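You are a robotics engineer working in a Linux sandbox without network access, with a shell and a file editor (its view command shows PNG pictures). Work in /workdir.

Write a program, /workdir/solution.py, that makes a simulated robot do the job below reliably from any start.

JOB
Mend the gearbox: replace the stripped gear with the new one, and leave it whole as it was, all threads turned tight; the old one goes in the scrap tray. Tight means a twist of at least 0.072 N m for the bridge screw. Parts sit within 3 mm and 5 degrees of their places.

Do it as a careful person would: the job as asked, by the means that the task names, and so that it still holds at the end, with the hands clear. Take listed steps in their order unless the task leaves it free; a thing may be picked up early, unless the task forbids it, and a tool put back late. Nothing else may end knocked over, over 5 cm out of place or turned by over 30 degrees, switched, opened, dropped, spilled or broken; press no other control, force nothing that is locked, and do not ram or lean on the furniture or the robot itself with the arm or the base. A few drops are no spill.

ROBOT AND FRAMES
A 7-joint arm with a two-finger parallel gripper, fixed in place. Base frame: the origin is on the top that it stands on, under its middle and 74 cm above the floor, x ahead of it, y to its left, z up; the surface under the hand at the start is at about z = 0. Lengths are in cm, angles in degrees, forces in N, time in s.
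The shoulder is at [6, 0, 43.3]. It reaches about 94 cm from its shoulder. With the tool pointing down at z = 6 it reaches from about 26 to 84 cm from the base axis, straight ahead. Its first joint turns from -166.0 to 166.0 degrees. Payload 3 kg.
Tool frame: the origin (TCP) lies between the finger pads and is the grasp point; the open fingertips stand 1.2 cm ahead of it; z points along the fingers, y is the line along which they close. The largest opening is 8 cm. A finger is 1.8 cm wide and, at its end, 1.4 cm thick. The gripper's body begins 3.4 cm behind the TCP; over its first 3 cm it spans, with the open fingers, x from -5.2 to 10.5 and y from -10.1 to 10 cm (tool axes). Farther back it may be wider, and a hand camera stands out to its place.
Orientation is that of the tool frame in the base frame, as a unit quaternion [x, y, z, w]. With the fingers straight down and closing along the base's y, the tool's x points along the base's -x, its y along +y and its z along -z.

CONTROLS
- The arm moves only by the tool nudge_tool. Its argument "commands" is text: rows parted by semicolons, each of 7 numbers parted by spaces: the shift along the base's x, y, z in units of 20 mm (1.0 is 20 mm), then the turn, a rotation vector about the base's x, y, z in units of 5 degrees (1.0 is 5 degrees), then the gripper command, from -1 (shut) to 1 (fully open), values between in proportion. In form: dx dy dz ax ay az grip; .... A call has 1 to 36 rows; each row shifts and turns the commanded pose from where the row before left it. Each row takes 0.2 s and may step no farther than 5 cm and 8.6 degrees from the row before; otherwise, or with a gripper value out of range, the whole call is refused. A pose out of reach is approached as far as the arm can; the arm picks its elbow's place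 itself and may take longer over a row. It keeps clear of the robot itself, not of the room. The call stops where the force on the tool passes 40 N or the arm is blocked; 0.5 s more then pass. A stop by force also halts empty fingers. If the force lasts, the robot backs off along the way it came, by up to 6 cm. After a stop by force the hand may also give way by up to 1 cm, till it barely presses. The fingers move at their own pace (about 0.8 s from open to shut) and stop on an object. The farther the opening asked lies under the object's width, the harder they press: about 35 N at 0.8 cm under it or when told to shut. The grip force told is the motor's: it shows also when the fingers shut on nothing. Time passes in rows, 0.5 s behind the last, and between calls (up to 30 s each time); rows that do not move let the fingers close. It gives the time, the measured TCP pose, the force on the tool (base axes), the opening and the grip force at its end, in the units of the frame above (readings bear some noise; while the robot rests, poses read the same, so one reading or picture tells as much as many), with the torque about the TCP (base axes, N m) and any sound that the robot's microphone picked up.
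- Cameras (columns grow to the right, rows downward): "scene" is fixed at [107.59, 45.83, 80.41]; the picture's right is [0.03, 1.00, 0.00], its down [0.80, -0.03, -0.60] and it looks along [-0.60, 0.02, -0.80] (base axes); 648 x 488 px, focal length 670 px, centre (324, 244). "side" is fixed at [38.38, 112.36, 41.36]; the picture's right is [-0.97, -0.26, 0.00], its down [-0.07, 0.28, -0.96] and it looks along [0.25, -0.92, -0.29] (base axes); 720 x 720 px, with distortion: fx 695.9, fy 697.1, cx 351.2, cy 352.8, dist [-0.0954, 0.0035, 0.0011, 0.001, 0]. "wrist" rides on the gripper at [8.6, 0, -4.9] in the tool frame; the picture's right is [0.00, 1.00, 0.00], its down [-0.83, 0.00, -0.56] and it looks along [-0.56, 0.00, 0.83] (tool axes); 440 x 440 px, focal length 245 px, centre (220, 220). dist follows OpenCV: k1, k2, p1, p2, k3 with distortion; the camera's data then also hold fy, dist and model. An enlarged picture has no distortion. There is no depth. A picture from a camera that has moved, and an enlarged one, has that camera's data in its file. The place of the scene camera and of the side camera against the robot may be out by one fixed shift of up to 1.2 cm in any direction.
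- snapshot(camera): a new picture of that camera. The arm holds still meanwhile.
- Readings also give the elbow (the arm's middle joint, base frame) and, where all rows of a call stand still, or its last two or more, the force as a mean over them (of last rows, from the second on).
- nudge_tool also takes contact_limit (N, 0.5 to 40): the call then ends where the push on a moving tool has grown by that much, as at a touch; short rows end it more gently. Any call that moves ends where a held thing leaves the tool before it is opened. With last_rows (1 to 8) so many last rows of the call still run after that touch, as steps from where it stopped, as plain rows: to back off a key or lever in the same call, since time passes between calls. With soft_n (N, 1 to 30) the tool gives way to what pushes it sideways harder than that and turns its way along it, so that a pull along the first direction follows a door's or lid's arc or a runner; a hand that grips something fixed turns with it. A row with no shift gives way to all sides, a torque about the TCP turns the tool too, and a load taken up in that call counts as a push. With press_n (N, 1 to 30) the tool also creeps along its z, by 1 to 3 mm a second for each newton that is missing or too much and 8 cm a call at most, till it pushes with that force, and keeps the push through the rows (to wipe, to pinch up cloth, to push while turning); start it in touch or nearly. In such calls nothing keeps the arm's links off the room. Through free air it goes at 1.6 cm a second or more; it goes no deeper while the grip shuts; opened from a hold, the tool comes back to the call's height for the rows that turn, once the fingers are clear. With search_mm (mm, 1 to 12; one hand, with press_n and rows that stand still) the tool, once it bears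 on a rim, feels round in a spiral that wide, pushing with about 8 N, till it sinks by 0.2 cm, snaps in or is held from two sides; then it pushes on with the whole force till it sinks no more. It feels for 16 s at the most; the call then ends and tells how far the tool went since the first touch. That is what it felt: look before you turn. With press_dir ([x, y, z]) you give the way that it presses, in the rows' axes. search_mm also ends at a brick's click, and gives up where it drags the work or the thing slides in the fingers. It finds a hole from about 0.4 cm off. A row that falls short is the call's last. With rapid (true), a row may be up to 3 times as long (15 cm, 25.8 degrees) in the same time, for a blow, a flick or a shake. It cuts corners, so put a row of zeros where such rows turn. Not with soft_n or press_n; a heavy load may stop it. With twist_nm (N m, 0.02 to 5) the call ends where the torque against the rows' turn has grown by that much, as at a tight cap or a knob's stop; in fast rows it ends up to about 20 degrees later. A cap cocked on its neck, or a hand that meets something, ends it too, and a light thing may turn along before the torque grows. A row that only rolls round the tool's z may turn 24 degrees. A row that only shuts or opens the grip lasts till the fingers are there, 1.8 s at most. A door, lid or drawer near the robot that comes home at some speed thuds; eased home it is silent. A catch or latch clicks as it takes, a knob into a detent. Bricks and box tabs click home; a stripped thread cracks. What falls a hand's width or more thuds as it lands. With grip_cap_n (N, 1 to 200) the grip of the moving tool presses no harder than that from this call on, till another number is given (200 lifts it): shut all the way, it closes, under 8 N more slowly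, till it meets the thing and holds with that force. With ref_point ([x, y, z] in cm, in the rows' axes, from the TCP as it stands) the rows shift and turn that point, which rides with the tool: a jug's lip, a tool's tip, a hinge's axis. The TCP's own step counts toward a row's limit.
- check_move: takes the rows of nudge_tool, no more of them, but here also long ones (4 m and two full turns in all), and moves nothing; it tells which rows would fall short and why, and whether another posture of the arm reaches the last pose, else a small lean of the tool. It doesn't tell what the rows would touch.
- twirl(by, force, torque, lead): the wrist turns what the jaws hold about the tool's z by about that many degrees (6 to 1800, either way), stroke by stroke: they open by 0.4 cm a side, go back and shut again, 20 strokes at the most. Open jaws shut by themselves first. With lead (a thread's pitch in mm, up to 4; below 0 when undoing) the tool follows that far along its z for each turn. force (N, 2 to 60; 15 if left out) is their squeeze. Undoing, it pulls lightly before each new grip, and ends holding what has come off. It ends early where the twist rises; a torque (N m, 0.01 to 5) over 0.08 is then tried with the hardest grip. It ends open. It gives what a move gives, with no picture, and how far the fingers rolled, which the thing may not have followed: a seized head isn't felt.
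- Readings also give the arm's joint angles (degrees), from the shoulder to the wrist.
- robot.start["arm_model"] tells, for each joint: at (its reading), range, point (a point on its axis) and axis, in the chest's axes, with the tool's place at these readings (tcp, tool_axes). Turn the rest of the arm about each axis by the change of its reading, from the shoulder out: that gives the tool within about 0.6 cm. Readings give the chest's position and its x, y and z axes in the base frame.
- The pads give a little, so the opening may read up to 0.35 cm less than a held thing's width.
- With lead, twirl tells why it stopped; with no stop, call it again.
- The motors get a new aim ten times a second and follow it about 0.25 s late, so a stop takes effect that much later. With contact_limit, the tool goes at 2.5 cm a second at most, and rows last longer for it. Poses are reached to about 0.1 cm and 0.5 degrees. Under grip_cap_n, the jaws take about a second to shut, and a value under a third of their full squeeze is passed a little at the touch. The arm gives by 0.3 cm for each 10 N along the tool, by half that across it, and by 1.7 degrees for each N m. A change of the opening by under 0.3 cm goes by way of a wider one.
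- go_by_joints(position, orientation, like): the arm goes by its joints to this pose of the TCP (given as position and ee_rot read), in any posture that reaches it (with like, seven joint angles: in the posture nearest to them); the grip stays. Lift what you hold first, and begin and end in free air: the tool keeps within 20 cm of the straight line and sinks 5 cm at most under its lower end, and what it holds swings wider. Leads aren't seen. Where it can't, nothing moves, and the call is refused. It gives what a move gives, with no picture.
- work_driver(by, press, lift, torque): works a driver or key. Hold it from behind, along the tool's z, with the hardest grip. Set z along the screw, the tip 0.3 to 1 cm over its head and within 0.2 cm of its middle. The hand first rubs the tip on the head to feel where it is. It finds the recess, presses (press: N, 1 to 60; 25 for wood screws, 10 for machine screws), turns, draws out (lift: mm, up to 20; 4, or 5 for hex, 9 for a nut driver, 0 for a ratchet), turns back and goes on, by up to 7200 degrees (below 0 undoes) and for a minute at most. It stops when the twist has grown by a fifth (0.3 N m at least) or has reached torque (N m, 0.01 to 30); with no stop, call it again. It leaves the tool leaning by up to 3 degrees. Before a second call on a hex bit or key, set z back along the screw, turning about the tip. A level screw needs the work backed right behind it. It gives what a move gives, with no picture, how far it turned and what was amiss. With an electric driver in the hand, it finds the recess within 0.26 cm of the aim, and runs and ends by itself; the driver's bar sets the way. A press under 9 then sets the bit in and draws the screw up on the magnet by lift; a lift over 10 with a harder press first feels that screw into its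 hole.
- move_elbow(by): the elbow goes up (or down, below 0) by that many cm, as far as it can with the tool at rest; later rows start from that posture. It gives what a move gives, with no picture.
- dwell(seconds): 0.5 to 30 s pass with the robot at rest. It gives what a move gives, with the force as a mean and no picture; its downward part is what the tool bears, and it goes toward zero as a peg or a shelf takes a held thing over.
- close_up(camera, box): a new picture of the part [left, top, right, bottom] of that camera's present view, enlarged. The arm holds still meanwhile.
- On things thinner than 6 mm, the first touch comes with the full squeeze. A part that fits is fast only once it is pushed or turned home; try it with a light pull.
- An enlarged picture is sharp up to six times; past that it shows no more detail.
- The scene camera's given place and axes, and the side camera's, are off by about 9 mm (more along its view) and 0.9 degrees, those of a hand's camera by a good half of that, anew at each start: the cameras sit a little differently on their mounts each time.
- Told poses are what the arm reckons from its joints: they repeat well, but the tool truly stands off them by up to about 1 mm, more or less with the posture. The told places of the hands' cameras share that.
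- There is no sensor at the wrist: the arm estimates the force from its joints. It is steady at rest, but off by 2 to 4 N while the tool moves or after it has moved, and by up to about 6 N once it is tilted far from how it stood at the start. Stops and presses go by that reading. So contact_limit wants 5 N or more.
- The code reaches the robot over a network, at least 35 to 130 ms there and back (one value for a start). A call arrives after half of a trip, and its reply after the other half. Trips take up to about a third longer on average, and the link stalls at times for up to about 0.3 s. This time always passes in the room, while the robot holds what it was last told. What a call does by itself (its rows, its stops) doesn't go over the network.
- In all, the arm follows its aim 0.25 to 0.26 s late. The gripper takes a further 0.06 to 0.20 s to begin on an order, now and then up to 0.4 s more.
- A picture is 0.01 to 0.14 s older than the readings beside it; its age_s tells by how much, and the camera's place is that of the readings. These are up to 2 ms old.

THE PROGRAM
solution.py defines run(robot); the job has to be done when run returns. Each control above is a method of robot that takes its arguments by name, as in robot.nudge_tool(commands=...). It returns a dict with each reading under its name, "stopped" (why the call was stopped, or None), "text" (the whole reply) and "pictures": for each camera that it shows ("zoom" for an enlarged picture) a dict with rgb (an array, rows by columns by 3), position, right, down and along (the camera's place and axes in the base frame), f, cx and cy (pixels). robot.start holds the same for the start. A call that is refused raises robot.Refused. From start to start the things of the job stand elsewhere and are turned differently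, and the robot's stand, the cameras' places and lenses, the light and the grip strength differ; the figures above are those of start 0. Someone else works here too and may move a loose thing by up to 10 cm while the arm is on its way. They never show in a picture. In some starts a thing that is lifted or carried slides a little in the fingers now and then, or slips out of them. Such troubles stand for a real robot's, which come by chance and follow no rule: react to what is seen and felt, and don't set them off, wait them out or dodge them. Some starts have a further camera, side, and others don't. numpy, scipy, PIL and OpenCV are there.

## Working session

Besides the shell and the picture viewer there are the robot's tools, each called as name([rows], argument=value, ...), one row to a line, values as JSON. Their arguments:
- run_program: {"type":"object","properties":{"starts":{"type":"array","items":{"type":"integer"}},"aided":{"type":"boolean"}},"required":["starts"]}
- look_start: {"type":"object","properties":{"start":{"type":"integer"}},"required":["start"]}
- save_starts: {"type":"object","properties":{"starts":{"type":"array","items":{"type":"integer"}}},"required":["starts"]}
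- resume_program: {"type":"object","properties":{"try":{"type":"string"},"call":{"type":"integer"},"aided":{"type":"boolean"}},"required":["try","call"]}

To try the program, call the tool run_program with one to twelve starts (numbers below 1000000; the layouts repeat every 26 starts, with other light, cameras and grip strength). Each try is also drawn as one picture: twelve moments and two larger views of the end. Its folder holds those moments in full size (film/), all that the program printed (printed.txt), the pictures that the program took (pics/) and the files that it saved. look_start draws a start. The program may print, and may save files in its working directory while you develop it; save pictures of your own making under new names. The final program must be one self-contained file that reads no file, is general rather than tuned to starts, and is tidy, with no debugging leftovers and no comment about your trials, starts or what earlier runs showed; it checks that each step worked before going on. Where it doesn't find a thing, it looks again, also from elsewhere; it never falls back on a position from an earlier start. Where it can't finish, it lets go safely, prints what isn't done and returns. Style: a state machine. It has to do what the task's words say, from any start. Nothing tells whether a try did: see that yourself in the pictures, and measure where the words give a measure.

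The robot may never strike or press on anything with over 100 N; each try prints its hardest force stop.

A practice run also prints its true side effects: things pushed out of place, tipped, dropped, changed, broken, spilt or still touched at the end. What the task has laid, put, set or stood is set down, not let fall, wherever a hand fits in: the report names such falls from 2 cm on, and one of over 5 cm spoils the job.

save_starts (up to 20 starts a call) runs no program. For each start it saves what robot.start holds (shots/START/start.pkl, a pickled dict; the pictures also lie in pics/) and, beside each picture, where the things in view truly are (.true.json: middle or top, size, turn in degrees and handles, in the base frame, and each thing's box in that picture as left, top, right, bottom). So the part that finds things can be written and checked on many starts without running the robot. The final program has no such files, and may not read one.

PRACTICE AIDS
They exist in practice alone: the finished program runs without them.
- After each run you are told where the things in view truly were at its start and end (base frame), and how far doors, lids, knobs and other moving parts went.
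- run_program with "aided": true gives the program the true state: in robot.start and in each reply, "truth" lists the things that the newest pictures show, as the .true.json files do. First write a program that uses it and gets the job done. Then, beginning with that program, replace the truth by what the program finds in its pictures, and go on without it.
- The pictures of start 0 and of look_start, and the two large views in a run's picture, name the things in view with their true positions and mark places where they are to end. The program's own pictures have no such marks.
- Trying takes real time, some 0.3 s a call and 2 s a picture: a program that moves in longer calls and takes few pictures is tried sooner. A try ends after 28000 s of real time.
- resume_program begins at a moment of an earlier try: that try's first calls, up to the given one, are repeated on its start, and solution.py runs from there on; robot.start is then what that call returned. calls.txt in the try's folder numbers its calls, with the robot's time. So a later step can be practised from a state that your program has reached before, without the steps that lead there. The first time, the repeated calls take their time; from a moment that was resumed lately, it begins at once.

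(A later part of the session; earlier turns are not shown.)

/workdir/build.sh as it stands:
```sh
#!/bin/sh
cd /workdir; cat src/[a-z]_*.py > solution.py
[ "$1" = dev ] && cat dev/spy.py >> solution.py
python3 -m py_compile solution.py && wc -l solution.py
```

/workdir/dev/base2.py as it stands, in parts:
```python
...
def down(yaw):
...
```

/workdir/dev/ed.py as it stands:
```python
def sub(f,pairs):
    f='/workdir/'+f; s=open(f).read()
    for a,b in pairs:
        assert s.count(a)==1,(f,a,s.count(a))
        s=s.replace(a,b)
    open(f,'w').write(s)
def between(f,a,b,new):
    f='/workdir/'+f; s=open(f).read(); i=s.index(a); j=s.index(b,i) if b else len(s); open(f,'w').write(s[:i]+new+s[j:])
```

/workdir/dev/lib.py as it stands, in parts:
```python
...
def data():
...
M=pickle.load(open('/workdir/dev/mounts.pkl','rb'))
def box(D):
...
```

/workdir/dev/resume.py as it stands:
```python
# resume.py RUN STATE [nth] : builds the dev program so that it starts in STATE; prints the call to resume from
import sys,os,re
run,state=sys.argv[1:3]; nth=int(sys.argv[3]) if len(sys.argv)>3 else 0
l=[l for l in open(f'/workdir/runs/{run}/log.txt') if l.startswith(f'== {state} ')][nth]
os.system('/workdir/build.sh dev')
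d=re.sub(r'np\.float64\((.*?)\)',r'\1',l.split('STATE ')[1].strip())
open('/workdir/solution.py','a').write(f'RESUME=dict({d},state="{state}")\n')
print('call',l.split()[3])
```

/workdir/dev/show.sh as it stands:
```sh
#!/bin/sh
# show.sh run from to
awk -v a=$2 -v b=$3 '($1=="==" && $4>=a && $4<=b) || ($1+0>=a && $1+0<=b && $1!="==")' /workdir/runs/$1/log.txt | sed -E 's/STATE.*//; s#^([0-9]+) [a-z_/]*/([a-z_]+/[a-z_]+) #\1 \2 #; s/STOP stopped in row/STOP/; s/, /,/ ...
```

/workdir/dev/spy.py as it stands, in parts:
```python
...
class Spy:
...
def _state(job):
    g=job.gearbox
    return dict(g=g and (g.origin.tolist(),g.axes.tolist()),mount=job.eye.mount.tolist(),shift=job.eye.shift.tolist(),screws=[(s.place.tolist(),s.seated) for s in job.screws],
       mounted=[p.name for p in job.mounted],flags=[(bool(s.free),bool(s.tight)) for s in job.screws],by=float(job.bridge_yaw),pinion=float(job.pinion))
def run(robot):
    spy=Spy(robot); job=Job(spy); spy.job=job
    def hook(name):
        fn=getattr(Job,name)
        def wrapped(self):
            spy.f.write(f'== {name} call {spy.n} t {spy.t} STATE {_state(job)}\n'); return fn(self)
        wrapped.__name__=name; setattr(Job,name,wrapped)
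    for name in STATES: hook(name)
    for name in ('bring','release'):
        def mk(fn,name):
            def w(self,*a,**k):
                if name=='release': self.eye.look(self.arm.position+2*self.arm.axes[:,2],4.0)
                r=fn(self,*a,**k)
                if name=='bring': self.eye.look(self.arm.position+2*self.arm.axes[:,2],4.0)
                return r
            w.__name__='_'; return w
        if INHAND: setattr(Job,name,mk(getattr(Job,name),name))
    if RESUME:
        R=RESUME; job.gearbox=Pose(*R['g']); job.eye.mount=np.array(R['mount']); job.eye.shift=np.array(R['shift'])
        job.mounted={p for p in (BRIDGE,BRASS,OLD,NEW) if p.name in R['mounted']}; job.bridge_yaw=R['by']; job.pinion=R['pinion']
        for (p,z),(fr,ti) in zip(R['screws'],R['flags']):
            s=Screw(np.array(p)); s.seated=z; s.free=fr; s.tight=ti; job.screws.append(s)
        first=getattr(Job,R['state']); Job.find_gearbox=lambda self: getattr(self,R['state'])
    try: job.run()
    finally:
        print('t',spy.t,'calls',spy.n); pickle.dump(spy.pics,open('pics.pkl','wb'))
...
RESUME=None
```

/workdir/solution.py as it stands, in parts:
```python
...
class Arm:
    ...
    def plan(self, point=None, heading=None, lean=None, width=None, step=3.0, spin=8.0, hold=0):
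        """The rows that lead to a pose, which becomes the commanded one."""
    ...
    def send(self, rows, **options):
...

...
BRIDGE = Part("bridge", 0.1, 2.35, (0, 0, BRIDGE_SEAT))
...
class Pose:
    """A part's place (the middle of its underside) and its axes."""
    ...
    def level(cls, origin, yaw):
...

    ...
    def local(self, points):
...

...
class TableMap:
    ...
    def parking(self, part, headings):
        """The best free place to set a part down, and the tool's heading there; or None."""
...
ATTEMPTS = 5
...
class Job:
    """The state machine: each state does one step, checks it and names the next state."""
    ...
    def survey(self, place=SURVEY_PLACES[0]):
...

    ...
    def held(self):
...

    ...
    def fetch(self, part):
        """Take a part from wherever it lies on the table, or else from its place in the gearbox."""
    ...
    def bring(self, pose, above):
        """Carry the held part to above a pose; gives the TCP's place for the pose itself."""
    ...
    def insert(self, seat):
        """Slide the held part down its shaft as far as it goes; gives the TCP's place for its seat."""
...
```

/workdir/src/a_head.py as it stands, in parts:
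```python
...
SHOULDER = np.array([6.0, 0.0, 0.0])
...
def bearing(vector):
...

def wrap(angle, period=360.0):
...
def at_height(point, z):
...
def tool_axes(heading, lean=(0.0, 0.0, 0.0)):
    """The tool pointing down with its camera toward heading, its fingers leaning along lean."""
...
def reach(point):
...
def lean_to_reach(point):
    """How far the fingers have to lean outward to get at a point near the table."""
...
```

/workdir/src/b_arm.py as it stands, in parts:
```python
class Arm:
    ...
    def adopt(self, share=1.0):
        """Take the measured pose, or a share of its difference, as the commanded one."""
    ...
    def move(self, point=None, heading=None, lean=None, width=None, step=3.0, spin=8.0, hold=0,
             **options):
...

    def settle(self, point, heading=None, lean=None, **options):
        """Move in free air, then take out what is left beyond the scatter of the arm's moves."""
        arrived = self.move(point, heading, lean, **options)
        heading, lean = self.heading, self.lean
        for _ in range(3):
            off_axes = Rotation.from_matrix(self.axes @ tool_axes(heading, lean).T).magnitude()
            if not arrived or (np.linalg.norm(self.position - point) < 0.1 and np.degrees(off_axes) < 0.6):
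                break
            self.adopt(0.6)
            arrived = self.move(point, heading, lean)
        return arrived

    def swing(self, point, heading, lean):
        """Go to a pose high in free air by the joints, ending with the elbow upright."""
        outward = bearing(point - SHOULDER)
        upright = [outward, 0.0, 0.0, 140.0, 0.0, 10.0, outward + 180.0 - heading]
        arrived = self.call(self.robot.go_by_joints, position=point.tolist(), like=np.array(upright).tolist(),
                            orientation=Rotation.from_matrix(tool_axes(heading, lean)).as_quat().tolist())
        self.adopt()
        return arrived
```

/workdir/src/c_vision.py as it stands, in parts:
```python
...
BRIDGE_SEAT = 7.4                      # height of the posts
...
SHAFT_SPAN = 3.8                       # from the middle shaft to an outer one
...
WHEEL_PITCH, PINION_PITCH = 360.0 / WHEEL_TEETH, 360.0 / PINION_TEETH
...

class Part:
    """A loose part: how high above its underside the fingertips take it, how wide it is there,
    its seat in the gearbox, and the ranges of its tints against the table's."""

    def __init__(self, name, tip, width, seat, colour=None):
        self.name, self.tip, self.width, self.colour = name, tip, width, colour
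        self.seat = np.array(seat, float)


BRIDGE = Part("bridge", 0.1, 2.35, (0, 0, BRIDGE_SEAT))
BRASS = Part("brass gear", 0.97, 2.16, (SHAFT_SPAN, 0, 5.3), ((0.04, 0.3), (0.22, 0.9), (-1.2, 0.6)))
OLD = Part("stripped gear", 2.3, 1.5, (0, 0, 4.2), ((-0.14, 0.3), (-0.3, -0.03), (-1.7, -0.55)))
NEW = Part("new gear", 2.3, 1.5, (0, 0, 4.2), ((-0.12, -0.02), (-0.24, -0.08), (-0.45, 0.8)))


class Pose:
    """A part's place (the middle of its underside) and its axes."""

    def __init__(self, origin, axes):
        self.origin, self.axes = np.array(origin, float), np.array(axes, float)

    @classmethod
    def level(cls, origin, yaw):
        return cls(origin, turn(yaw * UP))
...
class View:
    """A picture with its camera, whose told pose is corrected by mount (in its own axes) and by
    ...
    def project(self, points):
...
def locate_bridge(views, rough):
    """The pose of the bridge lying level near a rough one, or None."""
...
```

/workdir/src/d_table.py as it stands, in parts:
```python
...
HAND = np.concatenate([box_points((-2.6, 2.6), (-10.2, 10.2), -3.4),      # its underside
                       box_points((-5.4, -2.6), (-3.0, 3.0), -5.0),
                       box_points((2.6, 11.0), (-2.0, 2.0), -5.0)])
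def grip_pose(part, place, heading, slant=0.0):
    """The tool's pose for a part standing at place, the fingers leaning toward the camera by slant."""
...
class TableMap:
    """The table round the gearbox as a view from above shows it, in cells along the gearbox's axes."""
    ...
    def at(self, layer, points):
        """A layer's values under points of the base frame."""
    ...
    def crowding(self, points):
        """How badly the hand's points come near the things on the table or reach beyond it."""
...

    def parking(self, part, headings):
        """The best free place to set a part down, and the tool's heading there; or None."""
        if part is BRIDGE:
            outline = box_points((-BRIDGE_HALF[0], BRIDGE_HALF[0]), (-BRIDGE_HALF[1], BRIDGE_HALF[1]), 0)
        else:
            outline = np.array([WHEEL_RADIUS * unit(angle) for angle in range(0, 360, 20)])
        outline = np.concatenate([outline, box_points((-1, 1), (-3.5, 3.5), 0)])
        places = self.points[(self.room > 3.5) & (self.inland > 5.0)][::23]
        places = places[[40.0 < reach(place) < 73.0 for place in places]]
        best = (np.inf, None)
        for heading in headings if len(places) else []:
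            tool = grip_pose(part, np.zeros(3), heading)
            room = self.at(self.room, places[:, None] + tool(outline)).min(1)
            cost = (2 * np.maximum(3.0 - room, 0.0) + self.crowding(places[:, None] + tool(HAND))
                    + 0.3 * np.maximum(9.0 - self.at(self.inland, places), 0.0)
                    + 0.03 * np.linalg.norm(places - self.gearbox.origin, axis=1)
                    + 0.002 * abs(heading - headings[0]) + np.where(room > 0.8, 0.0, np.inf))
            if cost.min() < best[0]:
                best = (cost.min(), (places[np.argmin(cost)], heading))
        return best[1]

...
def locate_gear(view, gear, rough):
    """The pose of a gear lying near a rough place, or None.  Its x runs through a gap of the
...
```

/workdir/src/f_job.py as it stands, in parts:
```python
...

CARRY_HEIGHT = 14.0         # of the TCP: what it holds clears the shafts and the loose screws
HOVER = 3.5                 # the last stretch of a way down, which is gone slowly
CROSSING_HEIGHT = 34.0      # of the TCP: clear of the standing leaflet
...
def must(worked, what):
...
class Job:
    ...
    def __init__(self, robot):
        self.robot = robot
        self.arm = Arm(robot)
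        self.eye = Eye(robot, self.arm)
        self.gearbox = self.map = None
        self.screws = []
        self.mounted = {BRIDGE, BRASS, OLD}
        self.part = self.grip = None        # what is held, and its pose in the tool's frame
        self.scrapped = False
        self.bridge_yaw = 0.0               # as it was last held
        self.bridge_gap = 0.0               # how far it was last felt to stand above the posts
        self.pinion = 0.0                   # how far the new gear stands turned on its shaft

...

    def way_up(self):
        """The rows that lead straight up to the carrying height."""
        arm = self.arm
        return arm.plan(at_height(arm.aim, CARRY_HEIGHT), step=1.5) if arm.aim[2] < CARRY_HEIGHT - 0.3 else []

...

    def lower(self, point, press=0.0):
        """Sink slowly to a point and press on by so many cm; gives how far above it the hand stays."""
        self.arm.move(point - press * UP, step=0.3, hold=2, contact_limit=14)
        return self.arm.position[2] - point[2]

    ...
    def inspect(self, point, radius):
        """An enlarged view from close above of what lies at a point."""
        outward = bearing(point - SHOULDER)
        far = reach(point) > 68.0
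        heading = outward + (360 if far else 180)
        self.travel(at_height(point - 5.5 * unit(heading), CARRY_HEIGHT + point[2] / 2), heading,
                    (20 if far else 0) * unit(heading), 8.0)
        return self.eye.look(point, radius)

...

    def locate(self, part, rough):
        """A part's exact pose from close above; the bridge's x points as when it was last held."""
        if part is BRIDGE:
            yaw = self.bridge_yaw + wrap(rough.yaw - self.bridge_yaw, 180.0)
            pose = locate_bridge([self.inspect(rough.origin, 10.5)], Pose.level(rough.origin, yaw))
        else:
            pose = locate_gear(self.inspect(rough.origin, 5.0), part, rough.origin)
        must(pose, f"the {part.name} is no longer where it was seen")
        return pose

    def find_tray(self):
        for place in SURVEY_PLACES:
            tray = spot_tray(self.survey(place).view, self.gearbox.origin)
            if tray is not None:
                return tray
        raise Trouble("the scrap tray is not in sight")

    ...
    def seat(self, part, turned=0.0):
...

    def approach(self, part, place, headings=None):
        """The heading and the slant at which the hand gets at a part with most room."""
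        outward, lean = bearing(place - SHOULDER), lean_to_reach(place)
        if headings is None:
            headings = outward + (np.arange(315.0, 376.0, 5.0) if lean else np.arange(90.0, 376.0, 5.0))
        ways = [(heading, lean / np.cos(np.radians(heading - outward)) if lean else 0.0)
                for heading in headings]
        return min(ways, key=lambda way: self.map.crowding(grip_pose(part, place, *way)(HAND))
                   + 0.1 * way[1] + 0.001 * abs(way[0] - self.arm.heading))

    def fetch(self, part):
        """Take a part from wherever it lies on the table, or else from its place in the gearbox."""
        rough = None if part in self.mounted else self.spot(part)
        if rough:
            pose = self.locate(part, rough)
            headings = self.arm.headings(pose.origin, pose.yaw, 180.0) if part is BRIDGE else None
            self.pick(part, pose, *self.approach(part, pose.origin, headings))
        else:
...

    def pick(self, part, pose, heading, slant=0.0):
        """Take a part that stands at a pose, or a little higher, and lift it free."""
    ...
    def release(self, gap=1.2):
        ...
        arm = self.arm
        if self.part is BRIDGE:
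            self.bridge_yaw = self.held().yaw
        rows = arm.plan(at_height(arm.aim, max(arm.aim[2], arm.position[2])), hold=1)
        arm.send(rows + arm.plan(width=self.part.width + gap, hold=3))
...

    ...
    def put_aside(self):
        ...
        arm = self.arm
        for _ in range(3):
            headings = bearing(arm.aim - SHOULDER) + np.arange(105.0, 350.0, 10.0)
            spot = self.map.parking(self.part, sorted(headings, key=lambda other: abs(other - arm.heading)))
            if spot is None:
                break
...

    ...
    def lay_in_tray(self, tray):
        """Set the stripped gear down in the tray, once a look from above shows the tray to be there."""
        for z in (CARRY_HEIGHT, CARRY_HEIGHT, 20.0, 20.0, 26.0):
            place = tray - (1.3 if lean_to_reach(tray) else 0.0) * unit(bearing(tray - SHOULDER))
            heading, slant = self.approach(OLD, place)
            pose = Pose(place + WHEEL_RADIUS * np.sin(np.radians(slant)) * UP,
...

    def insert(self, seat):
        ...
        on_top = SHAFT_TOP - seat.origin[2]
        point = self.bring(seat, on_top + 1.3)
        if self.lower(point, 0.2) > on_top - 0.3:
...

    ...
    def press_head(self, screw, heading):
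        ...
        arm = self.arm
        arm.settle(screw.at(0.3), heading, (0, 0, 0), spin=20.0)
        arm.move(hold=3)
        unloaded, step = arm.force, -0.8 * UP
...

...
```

```bash
cd /workdir && dev/show.sh 036_start3 150 161 330 | sed -E 's/ e[0-9]+ j[-0-9,]+//'; dev/show.sh 036_start5 150 162 520 | sed -E 's/ e[0-9]+ j[-0-9,]+//';  dev/show.sh 036_start2 111 122 260 | sed -E 's/ e[0-9]+ j[-0-9,]+//'
```

```text
150 pick/travel t393 p[22.44,8.34,13.99] h-67 o3.74 F[0,-1,-3]
151 travel/settle t395 p[22.43,8.36,5.79] h-67 o3.74 F[1,1,0]
152 travel/settle t396 p[22.43,8.37,5.62] h-67 o3.74 F[1,1,0]
153 pick/lower t399 p[22.43,8.27,2.17] h-67 o3.74 F[2,0,-1]
154 pick/grasp t402 p[22.43,8.27,2.17] h-67 o2.12 F[2,-1,0]
155 fetch/pick t403 p[22.39,8.34,2.71] h-67 o2.12 F[1,1,-3] |brass [22.4,8.4,1.5] y126 t0 in[0.04,0.01,1.21]
156 bring/travel t407 p[3.71,0.01,13.96] h-45 o2.12 F[1,0,-3] |brass [3.7,0.1,12.8] y149 t0 in[0.01,0.05,1.16]
157 travel/settle t408 p[3.83,0.05,11.59] h-44 o2.12 F[1,0,-3] |brass [3.8,0.1,10.4] y149 t0 in[-0.02,0.01,1.19]
158 insert/lower t412 p[3.83,-0.04,8.13] h-44 o2.02 F[-1,0,-3] STOP 15: the force on the tool passed its limit at 40 N (the |steel [-3.9,0.0,5.8] y-180 t0 |new [-0.1,-0.1,5.8] y-95 t0 |brass [3.8,-0.0,7.1] y158 t0 in[0.06,0.03,1.03]
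159 fit_gear/release t414 p[3.84,-0.05,8.14] h-44 o2.81 F[-1,0,-1] |brass [3.8,-0.0,6.3] y158 t0 in[0.06,0.03,1.84]
160 fit_gear/lower t416 p[3.79,-0.03,7.32] h-44 o2.81 F[-2,-4,8]
== fit_bridge call 160 t 415.6 
161 survey/overlook t419 p[3.83,-0.03,34.08] h-44 o7.99 F[0,0,-1]
150 pick/travel t377 p[-10.62,12.86,14.01] h-133 o3.74 F[-1,2,0]
151 travel/settle t379 p[-10.67,12.86,5.69] h-133 o3.74 F[0,1,1]
152 pick/lower t383 p[-10.66,12.84,2.25] h-133 o3.74 F[0,2,3]
153 pick/grasp t385 p[-10.67,12.84,2.25] h-133 o2.16 F[0,2,3] |brass [-10.7,12.9,1.0] y134 t0
154 fetch/pick t386 p[-10.59,12.79,2.82] h-133 o2.16 F[-1,1,-1] |brass [-10.6,12.8,1.6] y134 t0 in[0.0,0.0,1.22]
155 bring/travel t390 p[3.94,-0.01,13.99] h-50 o2.16 F[-2,1,-1] |brass [3.9,-0.0,12.8] y-143 t0 in[0.07,-0.03,1.19]
156 travel/settle t391 p[3.92,-0.04,11.75] h-50 o2.16 F[-2,2,-1] |brass [3.9,-0.0,10.5] y-143 t0 in[0.05,0.01,1.25]
157 insert/lower t393 p[3.85,-0.07,10.21] h-50 o2.16 F[-1,0,2] STOP 8: the force on the tool changed by as much as was aske |brass [3.9,-0.0,9.0] y-143 t0 in[-0.01,0.03,1.21]
158 fit_gear/insert t397 p[3.84,0.01,7.56] h-50 o2.16 F[-1,-1,5] STOP 3: it sank and bears again,or is held from two sides;  TEXT topped in row 3: it sank and bears again,or is held from two sides; the commanded pose is now the measured one |brass [3.8,0.0,6.3] y-143 t0 in[0.04,0.03,1.26]
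159 insert/lower t398 p[3.84,-0.01,7.56] h-50 o2.16 F[-2,0,6] |brass [3.9,-0.0,6.3] y-143 t0 in[-0.04,-0.02,1.26]
160 fit_gear/release t400 p[3.83,-0.0,7.55] h-50 o2.84 F[-1,2,2] |brass [3.8,0.0,6.3] y-143 t0 in[0.03,0.04,1.25]
161 fit_gear/lower t402 p[3.8,-0.02,7.3] h-50 o2.84 F[-4,1,7] |brass [3.9,-0.0,6.3] y-143 t0
== fit_bridge call 161 t 401.9 
162 survey/overlook t405 p[3.79,0.03,33.97] h-50 o7.99 F[-1,0,2]
111 travel/settle t313 p[-0.03,-0.06,11.25] h-45 o3.08 F[0,0,1]
112 pick/lower t317 p[0.0,-0.03,7.75] h-45 o3.08 F[0,0,0]
113 pick/grasp t319 p[-0.0,-0.03,7.75] h-45 o1.5 F[0,1,0]
114 fetch/pick t321 p[0.05,-0.02,9.19] h-45 o0.77 F[-1,2,-2] STOP 6: the force on the tool changed by as much as was aske |stripped [0.1,0.2,5.8] y134 t0 in[-0.06,0.27,3.39]
115 free_hand/release t323 p[0.05,-0.02,9.19] h-45 o2.67 F[-1,2,-2]
116 free_hand t325 p[0.02,-0.01,14.06] h-45 o3.47 F[0,1,-1]
== scrap_old_gear call 116 t 325.0 
117 survey/overlook t327 p[0.0,0.05,34.06] h-45 o8.01 F[0,1,0]
118 overlook/swing t330 p[0.45,10.4,36.04] h42 o8.01 F[1,3,0]
119 overlook/look close_up
120 travel/swing t332 p[-0.02,0.03,25.91] h-45 o8.01 F[0,2,3]
121 pick/travel t334 p[0.01,0.0,14.08] h-45 o3.09 F[-1,1,0]
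122 travel/settle t335 p[0.01,-0.04,11.32] h-45 o3.09 F[0,0,1]
```

```bash
cd /workdir && python3 dev/resume.py 036_start5 remove_bridge && cat >> solution.py <<'EOF'
def _T(job,names=('bridge',)):
    r=job.robot.close_up(camera='wrist',box=[0,0,440,440])
    return [(t['name'][-5:],np.round(job.gearbox.local(t['centre']),1).tolist(),t['tilt']) for t in r['truth'] if any(n in t['name'] for n in names)]
def _exp(self):
    a=self.arm
    self.survey(); self.fetch(BRIDGE)
    spot=self.map.parking(BRIDGE,[a.heading]); 
    for z,moving in ((3.0,0),(5.3,0),(5.3,1),(9,1),(14,0),(14,1),(14,1)):
        pose=Pose.level(spot[0],self.held().yaw+spot[1]-a.heading)
        p=self.bring(pose,z-1.33)
        d=a.axes[:,0]*1.5
        rows=(a.plan(a.aim+2*d,step=1.5,hold=2)+a.plan(a.aim-d) if moving else [])+a.plan(a.aim-(2*d if moving else 0),width=3.5,step=1.5,hold=4)
        self.bridge_yaw=self.held().yaw
        a.send(rows); self.part=None
        self.survey(); print(z,moving,_T(self))
        self.fetch(BRIDGE)
    return None
Job.remove_bridge=_exp; _exp.__name__='remove_bridge'; ATTEMPTS=1
EOF
```

```text
1208 solution.py
call 77
```

resume_program(try="runs/036_start5", call=77, aided=true)

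```text
start 5: the program crashed; ended at 235 s after 0 calls; force stops 0; side effects: none; picture: runs/037_start5/film.png
truly, at the start (base frame, cm): steel pinion middle [45.8, 51.8, 5.8], turned 135.0 degrees; new gear middle [43.8, 65.3, 1.6], turned 6.0 degrees; brass gear middle [40.4, 57.1, 6.3], turned 135.0 degrees; bridge plate middle [43.1, 54.4, 7.7], turned 135.0 degrees; bridge screw middle [48.7, 48.9, 7.6], turned 135.0 degrees; bridge screw middle [37.5, 60.0, 7.6], turned 135.0 degrees; stripped gear middle [43.0, 54.3, 5.8], turned 135.0 degrees; scrap top [71.1, 46.8, 0.4], turned 23.0 degrees; label roll middle [49.5, -7.1, 13.5], turned 135.0 degrees; leaflet middle [18.0, 31.9, 13.3], turned 123.0 degrees; label printer power switch middle [31.8, -18.7, 16.9], turned to 0.0 degrees (shut 0.0, open 90.0)
truly, at the end (base frame, cm): steel pinion middle [45.8, 51.8, 5.8], turned 135.0 degrees; new gear middle [43.8, 65.3, 1.6], turned 6.0 degrees; brass gear middle [40.4, 57.1, 6.3], turned 135.0 degrees; bridge plate middle [43.1, 54.4, 7.7], turned 135.0 degrees; bridge screw middle [48.8, 48.9, 8.1], turned -148.0 degrees; bridge screw middle [37.6, 60.1, 8.1], turned -150.0 degrees; stripped gear middle [43.0, 54.3, 5.8], turned 135.0 degrees; scrap top [71.1, 46.8, 0.4], turned 23.0 degrees; cross screwdriver middle [29.6, 75.0, 1.5], turned -148.0 degrees; leaflet middle [18.0, 31.9, 13.3], turned 123.0 degrees; scrap tray middle [71.1, 46.8, 1.4], turned 23.0 degrees
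truly, parts that move: label printer power switch turns from 0 (shut) to 90 (open) degrees: 0 at the start, 0 to 0 on the way, 0 at the end
Traceback (most recent call last):
  File "solution.py", line 1181, in run
    spy=Spy(robot); job=Job(spy); spy.job=job
                        ~~~^^^^^
  File "solution.py", line 640, in __init__
    self.eye = Eye(robot, self.arm)
               ~~~^^^^^^^^^^^^^^^^^
  File "solution.py", line 289, in __init__
    self.wide = View(robot.start["pictures"]["wrist"])
                     ~~~~~~~~~~~~~~~~~~~~~~~^^^^^^^^^
KeyError: 'wrist'
```

```bash
cd /workdir && python3 - <<'EOF'
import sys; sys.path.insert(0,'dev')
from ed import *
for f in ('dev/spy.py','solution.py'):
    sub(f,[("    spy=Spy(robot); job","""    if RESUME:
        st=dict(robot.dwell(seconds=0.5)); st['pictures']=robot.snapshot(camera='wrist')['pictures']; robot.start=st
    spy=Spy(robot); job""")])
EOF
```

```text
(no output)
```

resume_program(try="runs/036_start5", call=77, aided=true)

```text
start 5: the program ran to its end; ended at 470 s after 123 calls; force stops 0; side effects: gd bridge is still touched; picture: runs/038_start5/film.png
truly, at the start (base frame, cm): steel pinion middle [45.8, 51.8, 5.8], turned 135.0 degrees; new gear middle [43.8, 65.3, 1.6], turned 6.0 degrees; brass gear middle [40.4, 57.1, 6.3], turned 135.0 degrees; bridge plate middle [43.1, 54.4, 7.7], turned 135.0 degrees; bridge screw middle [48.7, 48.9, 7.6], turned 135.0 degrees; bridge screw middle [37.5, 60.0, 7.6], turned 135.0 degrees; stripped gear middle [43.0, 54.3, 5.8], turned 135.0 degrees; scrap top [71.1, 46.8, 0.4], turned 23.0 degrees; label roll middle [49.5, -7.1, 13.5], turned 135.0 degrees; leaflet middle [18.0, 31.9, 13.3], turned 123.0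 degrees; label printer power switch middle [31.8, -18.7, 16.9], turned to 0.0 degrees (shut 0.0, open 90.0)
truly, at the end (base frame, cm): steel pinion middle [45.8, 51.8, 5.8], turned 135.0 degrees; new gear middle [43.8, 65.3, 1.6], turned 6.0 degrees; brass gear middle [40.4, 57.1, 6.3], turned 135.0 degrees; bridge plate middle [26.7, 57.8, 0.9], turned 135.0 degrees; bridge screw middle [31.1, 50.3, 0.8], turned -14.0 degrees; bridge screw middle [17.2, 61.6, 0.4], turned -55.0 degrees; stripped gear middle [43.0, 54.3, 5.8], turned 135.0 degrees; scrap top [71.1, 46.8, 0.4], turned 23.0 degrees; cross screwdriver middle [29.6, 75.0, 1.5], turned -148.0 degrees; leaflet middle [18.0, 31.9, 13.3], turned 123.0 degrees
truly, parts that move: label printer power switch turns from 0 (shut) to 90 (open) degrees: 0 at the start, 0 to 0 on the way, 0 at the end
3.0 0 [('plate', [14.2, 9.3, 0.3], 0), ('screw', [6.3, 9.1, 0.8], 0), ('screw', [22.2, 9.1, 0.8], 0)]
5.3 0 [('plate', [14.2, 9.3, 0.3], 0), ('screw', [6.5, 9.1, 0.7], 34), ('screw', [22.2, 9.1, 0.8], 0)]
5.3 1 [('plate', [13.0, 9.2, 0.3], 0), ('screw', [5.1, 9.3, 0.8], 0), ('screw', [21.2, 9.3, 1.0], 77)]
9 1 [('plate', [13.3, 9.5, 0.3], 0), ('screw', [5.5, 11.4, 0.8], 180), ('screw', [23.3, 13.3, 0.4], 77)]
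14 0 [('plate', [14.2, 9.3, 0.3], 0), ('screw', [5.5, 11.4, 0.8], 180), ('screw', [23.3, 13.3, 0.4], 77)]
14 1 [('plate', [13.4, 9.3, 0.3], 0), ('screw', [5.5, 11.4, 0.8], 180), ('screw', [23.3, 13.3, 0.4], 77)]
14 1 [('plate', [14.0, 9.3, 0.3], 0), ('screw', [5.5, 11.4, 0.8], 180), ('screw', [23.3, 13.3, 0.4], 77)]
t 469.6 calls 121
```

```bash
cd /workdir && python3 - <<'EOF'
import sys; sys.path.insert(0,'dev')
from ed import *
between('src/b_arm.py','    def settle(','    def swing(','''    def settle(self):
        """In free air, take out what the last move has left beyond its usual scatter."""
        point, heading, lean = self.aim, self.heading, self.lean
        for _ in range(3):
            off_axes = Rotation.from_matrix(self.axes @ tool_axes(heading, lean).T).magnitude()
            if np.linalg.norm(self.position - point) < 0.1 and np.degrees(off_axes) < 0.6:
                break
            self.adopt(0.6)
            if not self.move(point, heading, lean):
                return False
        return True

''')
between('src/c_vision.py','class Part:','class Pose:','''class Part:
    """A loose part: how high above its underside the fingertips take it, how wide it is there,
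    its seat in the gearbox, the turn after which it looks the same, and the ranges of its tints
    against the table's."""

    def __init__(self, name, tip, width, seat, symmetry, colour=None):
        self.name, self.tip, self.width, self.seat = name, tip, width, np.array(seat, float)
        self.symmetry, self.colour = symmetry, colour


BRIDGE = Part("bridge", 0.1, 2.35, (0, 0, BRIDGE_SEAT), 180.0)
BRASS = Part("brass gear", 0.97, 2.16, (SHAFT_SPAN, 0, 5.3), WHEEL_PITCH,
             ((0.04, 0.3), (0.22, 0.9), (-1.2, 0.6)))
OLD = Part("stripped gear", 2.3, 1.5, (0, 0, 4.2), 180.0, ((-0.14, 0.3), (-0.3, -0.03), (-1.7, -0.55)))
NEW = Part("new gear", 2.3, 1.5, (0, 0, 4.2), 180.0, ((-0.12, -0.02), (-0.24, -0.08), (-0.45, 0.8)))


''')
f='src/f_job.py'
between(f,'    def way_up(self):','    def lower(self','''    def cruise(self):
        """The TCP's height for going across; a held part is carried no higher than it has to be."""
        if self.part is None:
            return FREE_HEIGHT
        return CARRY_HEIGHT + self.arm.position[2] - self.held().origin[2]

    def way_up(self):
        """The rows that lead straight up to that height."""
        arm = self.arm
        return arm.plan(at_height(arm.aim, self.cruise()), step=2.0) if arm.aim[2] < self.cruise() - 0.2 else []

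    def travel(self, point, heading, lean=(0, 0, 0), width=None):
        """Go to a point above the work: up, across and down."""
        arm = self.arm
        if arm.aim[2] > CROSSING_HEIGHT - 1.0:
            must(arm.swing(at_height(point, 26.0), heading, lean), "the way is blocked")
        over = at_height(point, max(point[2], self.cruise()))
        rows = self.way_up() + arm.plan(over, heading, lean, width, step=3.2, hold=1)
        if point[2] < over[2] - 0.05:
            rows += arm.plan(point, step=2.0)
        must(arm.send(rows) and arm.settle(), "the way is blocked")

''')
between(f,'    def locate(self','    def find_tray(','''    def locate(self, part, rough):
        """A part's exact pose from close above, its x as near as can be to how it was last held."""
        if part is BRIDGE:
            pose = locate_bridge([self.inspect(rough.origin, 10.5)], rough)
        else:
            pose = locate_gear(self.inspect(rough.origin, 5.0), part, rough.origin)
        must(pose, f"the {part.name} is no longer where it was seen")
        was = self.last_yaw.get(part, pose.yaw)
        return Pose.level(pose.origin, was + wrap(pose.yaw - was, part.symmetry))

''')
between(f,'    def approach(self','    def fetch(self','''    def approach(self, part, pose):
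        """The heading and the slant at which the hand gets at a part with most room."""
        place = pose.origin
        outward, lean = bearing(place - SHOULDER), lean_to_reach(place)
        if part is BRIDGE or (part is BRASS and not lean):
            headings = self.arm.headings(place, pose.yaw, 180.0 if part is BRIDGE else 90.0)
        else:
            headings = outward + np.arange(315.0 if lean else 90.0, 376.0, 5.0)
        ways = [(heading, min(35.0, lean / max(0.01, np.cos(np.radians(heading - outward)))))
                for heading in headings]
        return min(ways, key=lambda way: self.map.crowding(grip_pose(part, place, *way)(HAND))
                   + 0.1 * way[1] + 0.001 * abs(way[0] - self.arm.heading))

''')
sub(f,[('''            headings = self.arm.headings(pose.origin, pose.yaw, 180.0) if part is BRIDGE else None
            self.pick(part, pose, *self.approach(part, pose.origin, headings))''','''            self.pick(part, pose, *self.approach(part, pose))'''),
("CARRY_HEIGHT = 14.0         # of the TCP: what it holds clears the shafts and the loose screws\nHOVER = 3.5 ",
 "CARRY_HEIGHT = 9.3          # of a held part's underside: clear of the shafts\nFREE_HEIGHT = 13.0          # of the TCP of the empty hand\nHOVER = 2.0 "),
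("        self.bridge_yaw = 0.0               # as it was last held\n","        self.last_yaw = {}                  # how each part stood turned when it was last held\n"),
('''        if self.part is BRIDGE:
            self.bridge_yaw = self.held().yaw
''','''        self.last_yaw[self.part] = self.held().yaw
'''),
("CARRY_HEIGHT + point[2] / 2), heading,","14.0), heading,"),
("for z in (CARRY_HEIGHT, CARRY_HEIGHT, 20.0, 20.0, 26.0):","for z in (14.0, 14.0, 20.0, 20.0, 26.0):"),
("self.approach(OLD, place)","self.approach(OLD, Pose.level(place, 0.0))"),
("point = self.bring(seat, on_top + 1.3)","point = self.bring(seat, CARRY_HEIGHT - seat.origin[2])"),
("        arm.settle(screw.at(0.3), heading, (0, 0, 0), spin=20.0)\n","        arm.move(screw.at(0.3), lean=(0, 0, 0))\n        arm.move(heading=heading, spin=20.0)\n        arm.settle()\n"),
])
sub('src/d_table.py',[('''            cost = (2 * np.maximum(3.0 - room, 0.0) + self.crowding(places[:, None] + tool(HAND))
                    + 0.3 * np.maximum(9.0 - self.at(self.inland, places), 0.0)
                    + 0.03 * np.linalg.norm(places - self.gearbox.origin, axis=1)
                    + 0.002 * abs(heading - headings[0]) + np.where(room > 0.8, 0.0, np.inf))''',
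'''            way = np.maximum(np.linalg.norm(places - self.gearbox.origin, axis=1), 0.4 * abs(heading - start))
            cost = (2 * np.maximum(2.2 - room, 0.0) + self.crowding(places[:, None] + tool(HAND))
                    + 0.3 * np.maximum(9.0 - self.at(self.inland, places), 0.0)
                    + 0.1 * np.maximum(reaches - 66.0, 0.0) + 0.1 * way + np.where(room > 0.8, 0.0, np.inf))'''),
('''    def parking(self, part, headings):
        """The best free place to set a part down, and the tool's heading there; or None."""''',
'''    def parking(self, part, start):
        """The best free place near the gearbox to set a part down, and the tool's heading there,
        which is start to begin with; or None."""'''),
('''        places = places[[40.0 < reach(place) < 73.0 for place in places]]
''','''        places = places[[40.0 < reach(place) < 73.0 for place in places]]
        reaches = np.array([reach(place) for place in places])
        headings = bearing(self.gearbox.origin - SHOULDER) + np.arange(105.0, 350.0, 10.0)
''')])
sub(f,[('''            headings = bearing(arm.aim - SHOULDER) + np.arange(105.0, 350.0, 10.0)
            spot = self.map.parking(self.part, sorted(headings, key=lambda other: abs(other - arm.heading)))
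''','''            spot = self.map.parking(self.part, arm.heading)
''')])
sub('dev/spy.py',[("by=float(job.bridge_yaw)","by={p.name:float(y) for p,y in job.last_yaw.items()}"),("job.bridge_yaw=R['by']","job.last_yaw={p:R['by'][p.name] for p in (BRIDGE,BRASS,OLD,NEW) if type(R['by']) is dict and p.name in R['by']}")])
EOF
grep -n CARRY_HEIGHT src/f_job.py; cat > dev/t12.py <<'EOF'
import sys,time; sys.path.insert(0,'/workdir/dev')
from lib import *
ims=[]
for s,D in data():
    G=box(D); P=D['survey']['pictures']
    view=View(P.get('zoom') or list(P.values())[0],M[s]); m=TableMap(view,G); im=np.clip(view.rgb,0,255).astype(np.uint8).copy()
    h=315.; t=time.time(); p,hh=m.parking(BRIDGE,h); t=time.time()-t
    tool=grip_pose(BRIDGE,p,hh)
    out=Pose.level(p,hh)(np.array([[-9,-1.2,0],[9,-1.2,0],[9,1.2,0],[-9,1.2,0]]))
    cv2.fillConvexPoly(view.rgb,view.project(out).astype(np.int32),(20,40,200)); cv2.fillConvexPoly(im,view.project(out).astype(np.int32),(0,200,255))
    cv2.polylines(im,[view.project(Pose.level(p,hh)(np.array([[-2.6,-10.2,0],[2.6,-10.2,0],[2.6,10.2,0],[-2.6,10.2,0]]))).astype(np.int32)],True,(255,0,0))
    m2=TableMap(view,G); q,h2=m2.parking(BRASS,h); cv2.circle(im,tuple(view.project(q).astype(int)),15,(255,255,0),-1)
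    print(s,np.round(G.local(p)[:2]),round(hh-h),round(float(m.crowding(tool(HAND))),1),round(reach(p)),'|',np.round(G.local(q)[:2]),round(h2-h),round(reach(q)),round(t,2),end=' || ' if s%2==0 else '\n')
    ims.append(cv2.resize(im[60:360,20:420],(300,225)))
ims+= [0*ims[0]]*4
cv2.imwrite('/workdir/dev/m1.png',np.vstack([np.hstack(ims[i:i+6]) for i in range(0,30,6)])[...,::-1])
EOF
python3 dev/t12.py
```

```text
3:CARRY_HEIGHT = 9.3          # of a held part's underside: clear of the shafts
160:        return CARRY_HEIGHT + self.arm.position[2] - self.held().origin[2]
412:        point = self.bring(seat, CARRY_HEIGHT - seat.origin[2])
0 [ 2. 16.] -37 0.0 54 | [-9. 16.] 43 55 0.27 || 1 [14.  9.] 4 0.0 56 | [16. -4.] 4 69 0.22
2 [ 18. -10.] 2 0.0 71 | [-12.   9.] -28 53 0.19 || 3 [-15.  -8.] -3 0.0 64 | [22.  4.] -3 56 0.17
4 [-17.   8.] 22 0.1 55 | [16.  6.] -8 56 0.26 || 5 [15.  8.] -4 0.0 63 | [-12.  10.] -34 55 0.5
6 [-16.  13.] 12 0.0 50 | [ 8. 11.] 32 49 0.19 || 7 [-17.   7.] 13 0.1 66 | [15.  7.] -7 64 0.2
8 [16.  7.] -11 0.1 63 | [-12.   9.] -31 64 0.22 || 9 [-12.  11.] 65 0.3 64 | [ 8. 11.] 35 59 0.1
10 [-20.   3.] 37 0.0 59 | [-16.  -4.] 7 64 0.25 || 11 [11. 12.] 24 0.0 52 | [-1. 15.] 34 51 0.19
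12 [12. 12.] 27 0.0 60 | [-11.  10.] -33 60 0.32 || 13 [16. 15.] -17 0.0 57 | [ 8. 10.] 33 60 0.16
14 [15. 15.] -27 0.0 51 | [16.  5.] -7 61 0.21 || 15 [18.  6.] 19 0.0 61 | [-16.   3.] -1 63 0.15
16 [-18.   9.] 8 0.0 61 | [14.  8.] -2 57 0.22 || 17 [18.  8.] -27 0.1 59 | [-16.   5.] -37 62 0.13
18 [-16.  12.] -7 0.0 61 | [21.  7.] -27 65 0.18 || 19 [14.  9.] 7 0.0 46 | [15. -7.] -3 63 0.17
20 [18. 12.] -18 0.1 43 | [-14.  -8.] 2 69 0.12 || 21 [-18.   7.] 13 0.0 61 | [15. -7.] -7 66 0.28
22 [-16.  14.] -45 1.0 63 | [15.  6.] -5 63 0.16 || 23 [13. 11.] 13 0.0 49 | [15. -7.] 3 67 0.14
24 [14.  9.] 3 0.0 62 | [-11.  10.] -37 62 0.17 || 25 [19.  4.] 63 0.1 56 | [-11.  10.] -37 55 0.21
```

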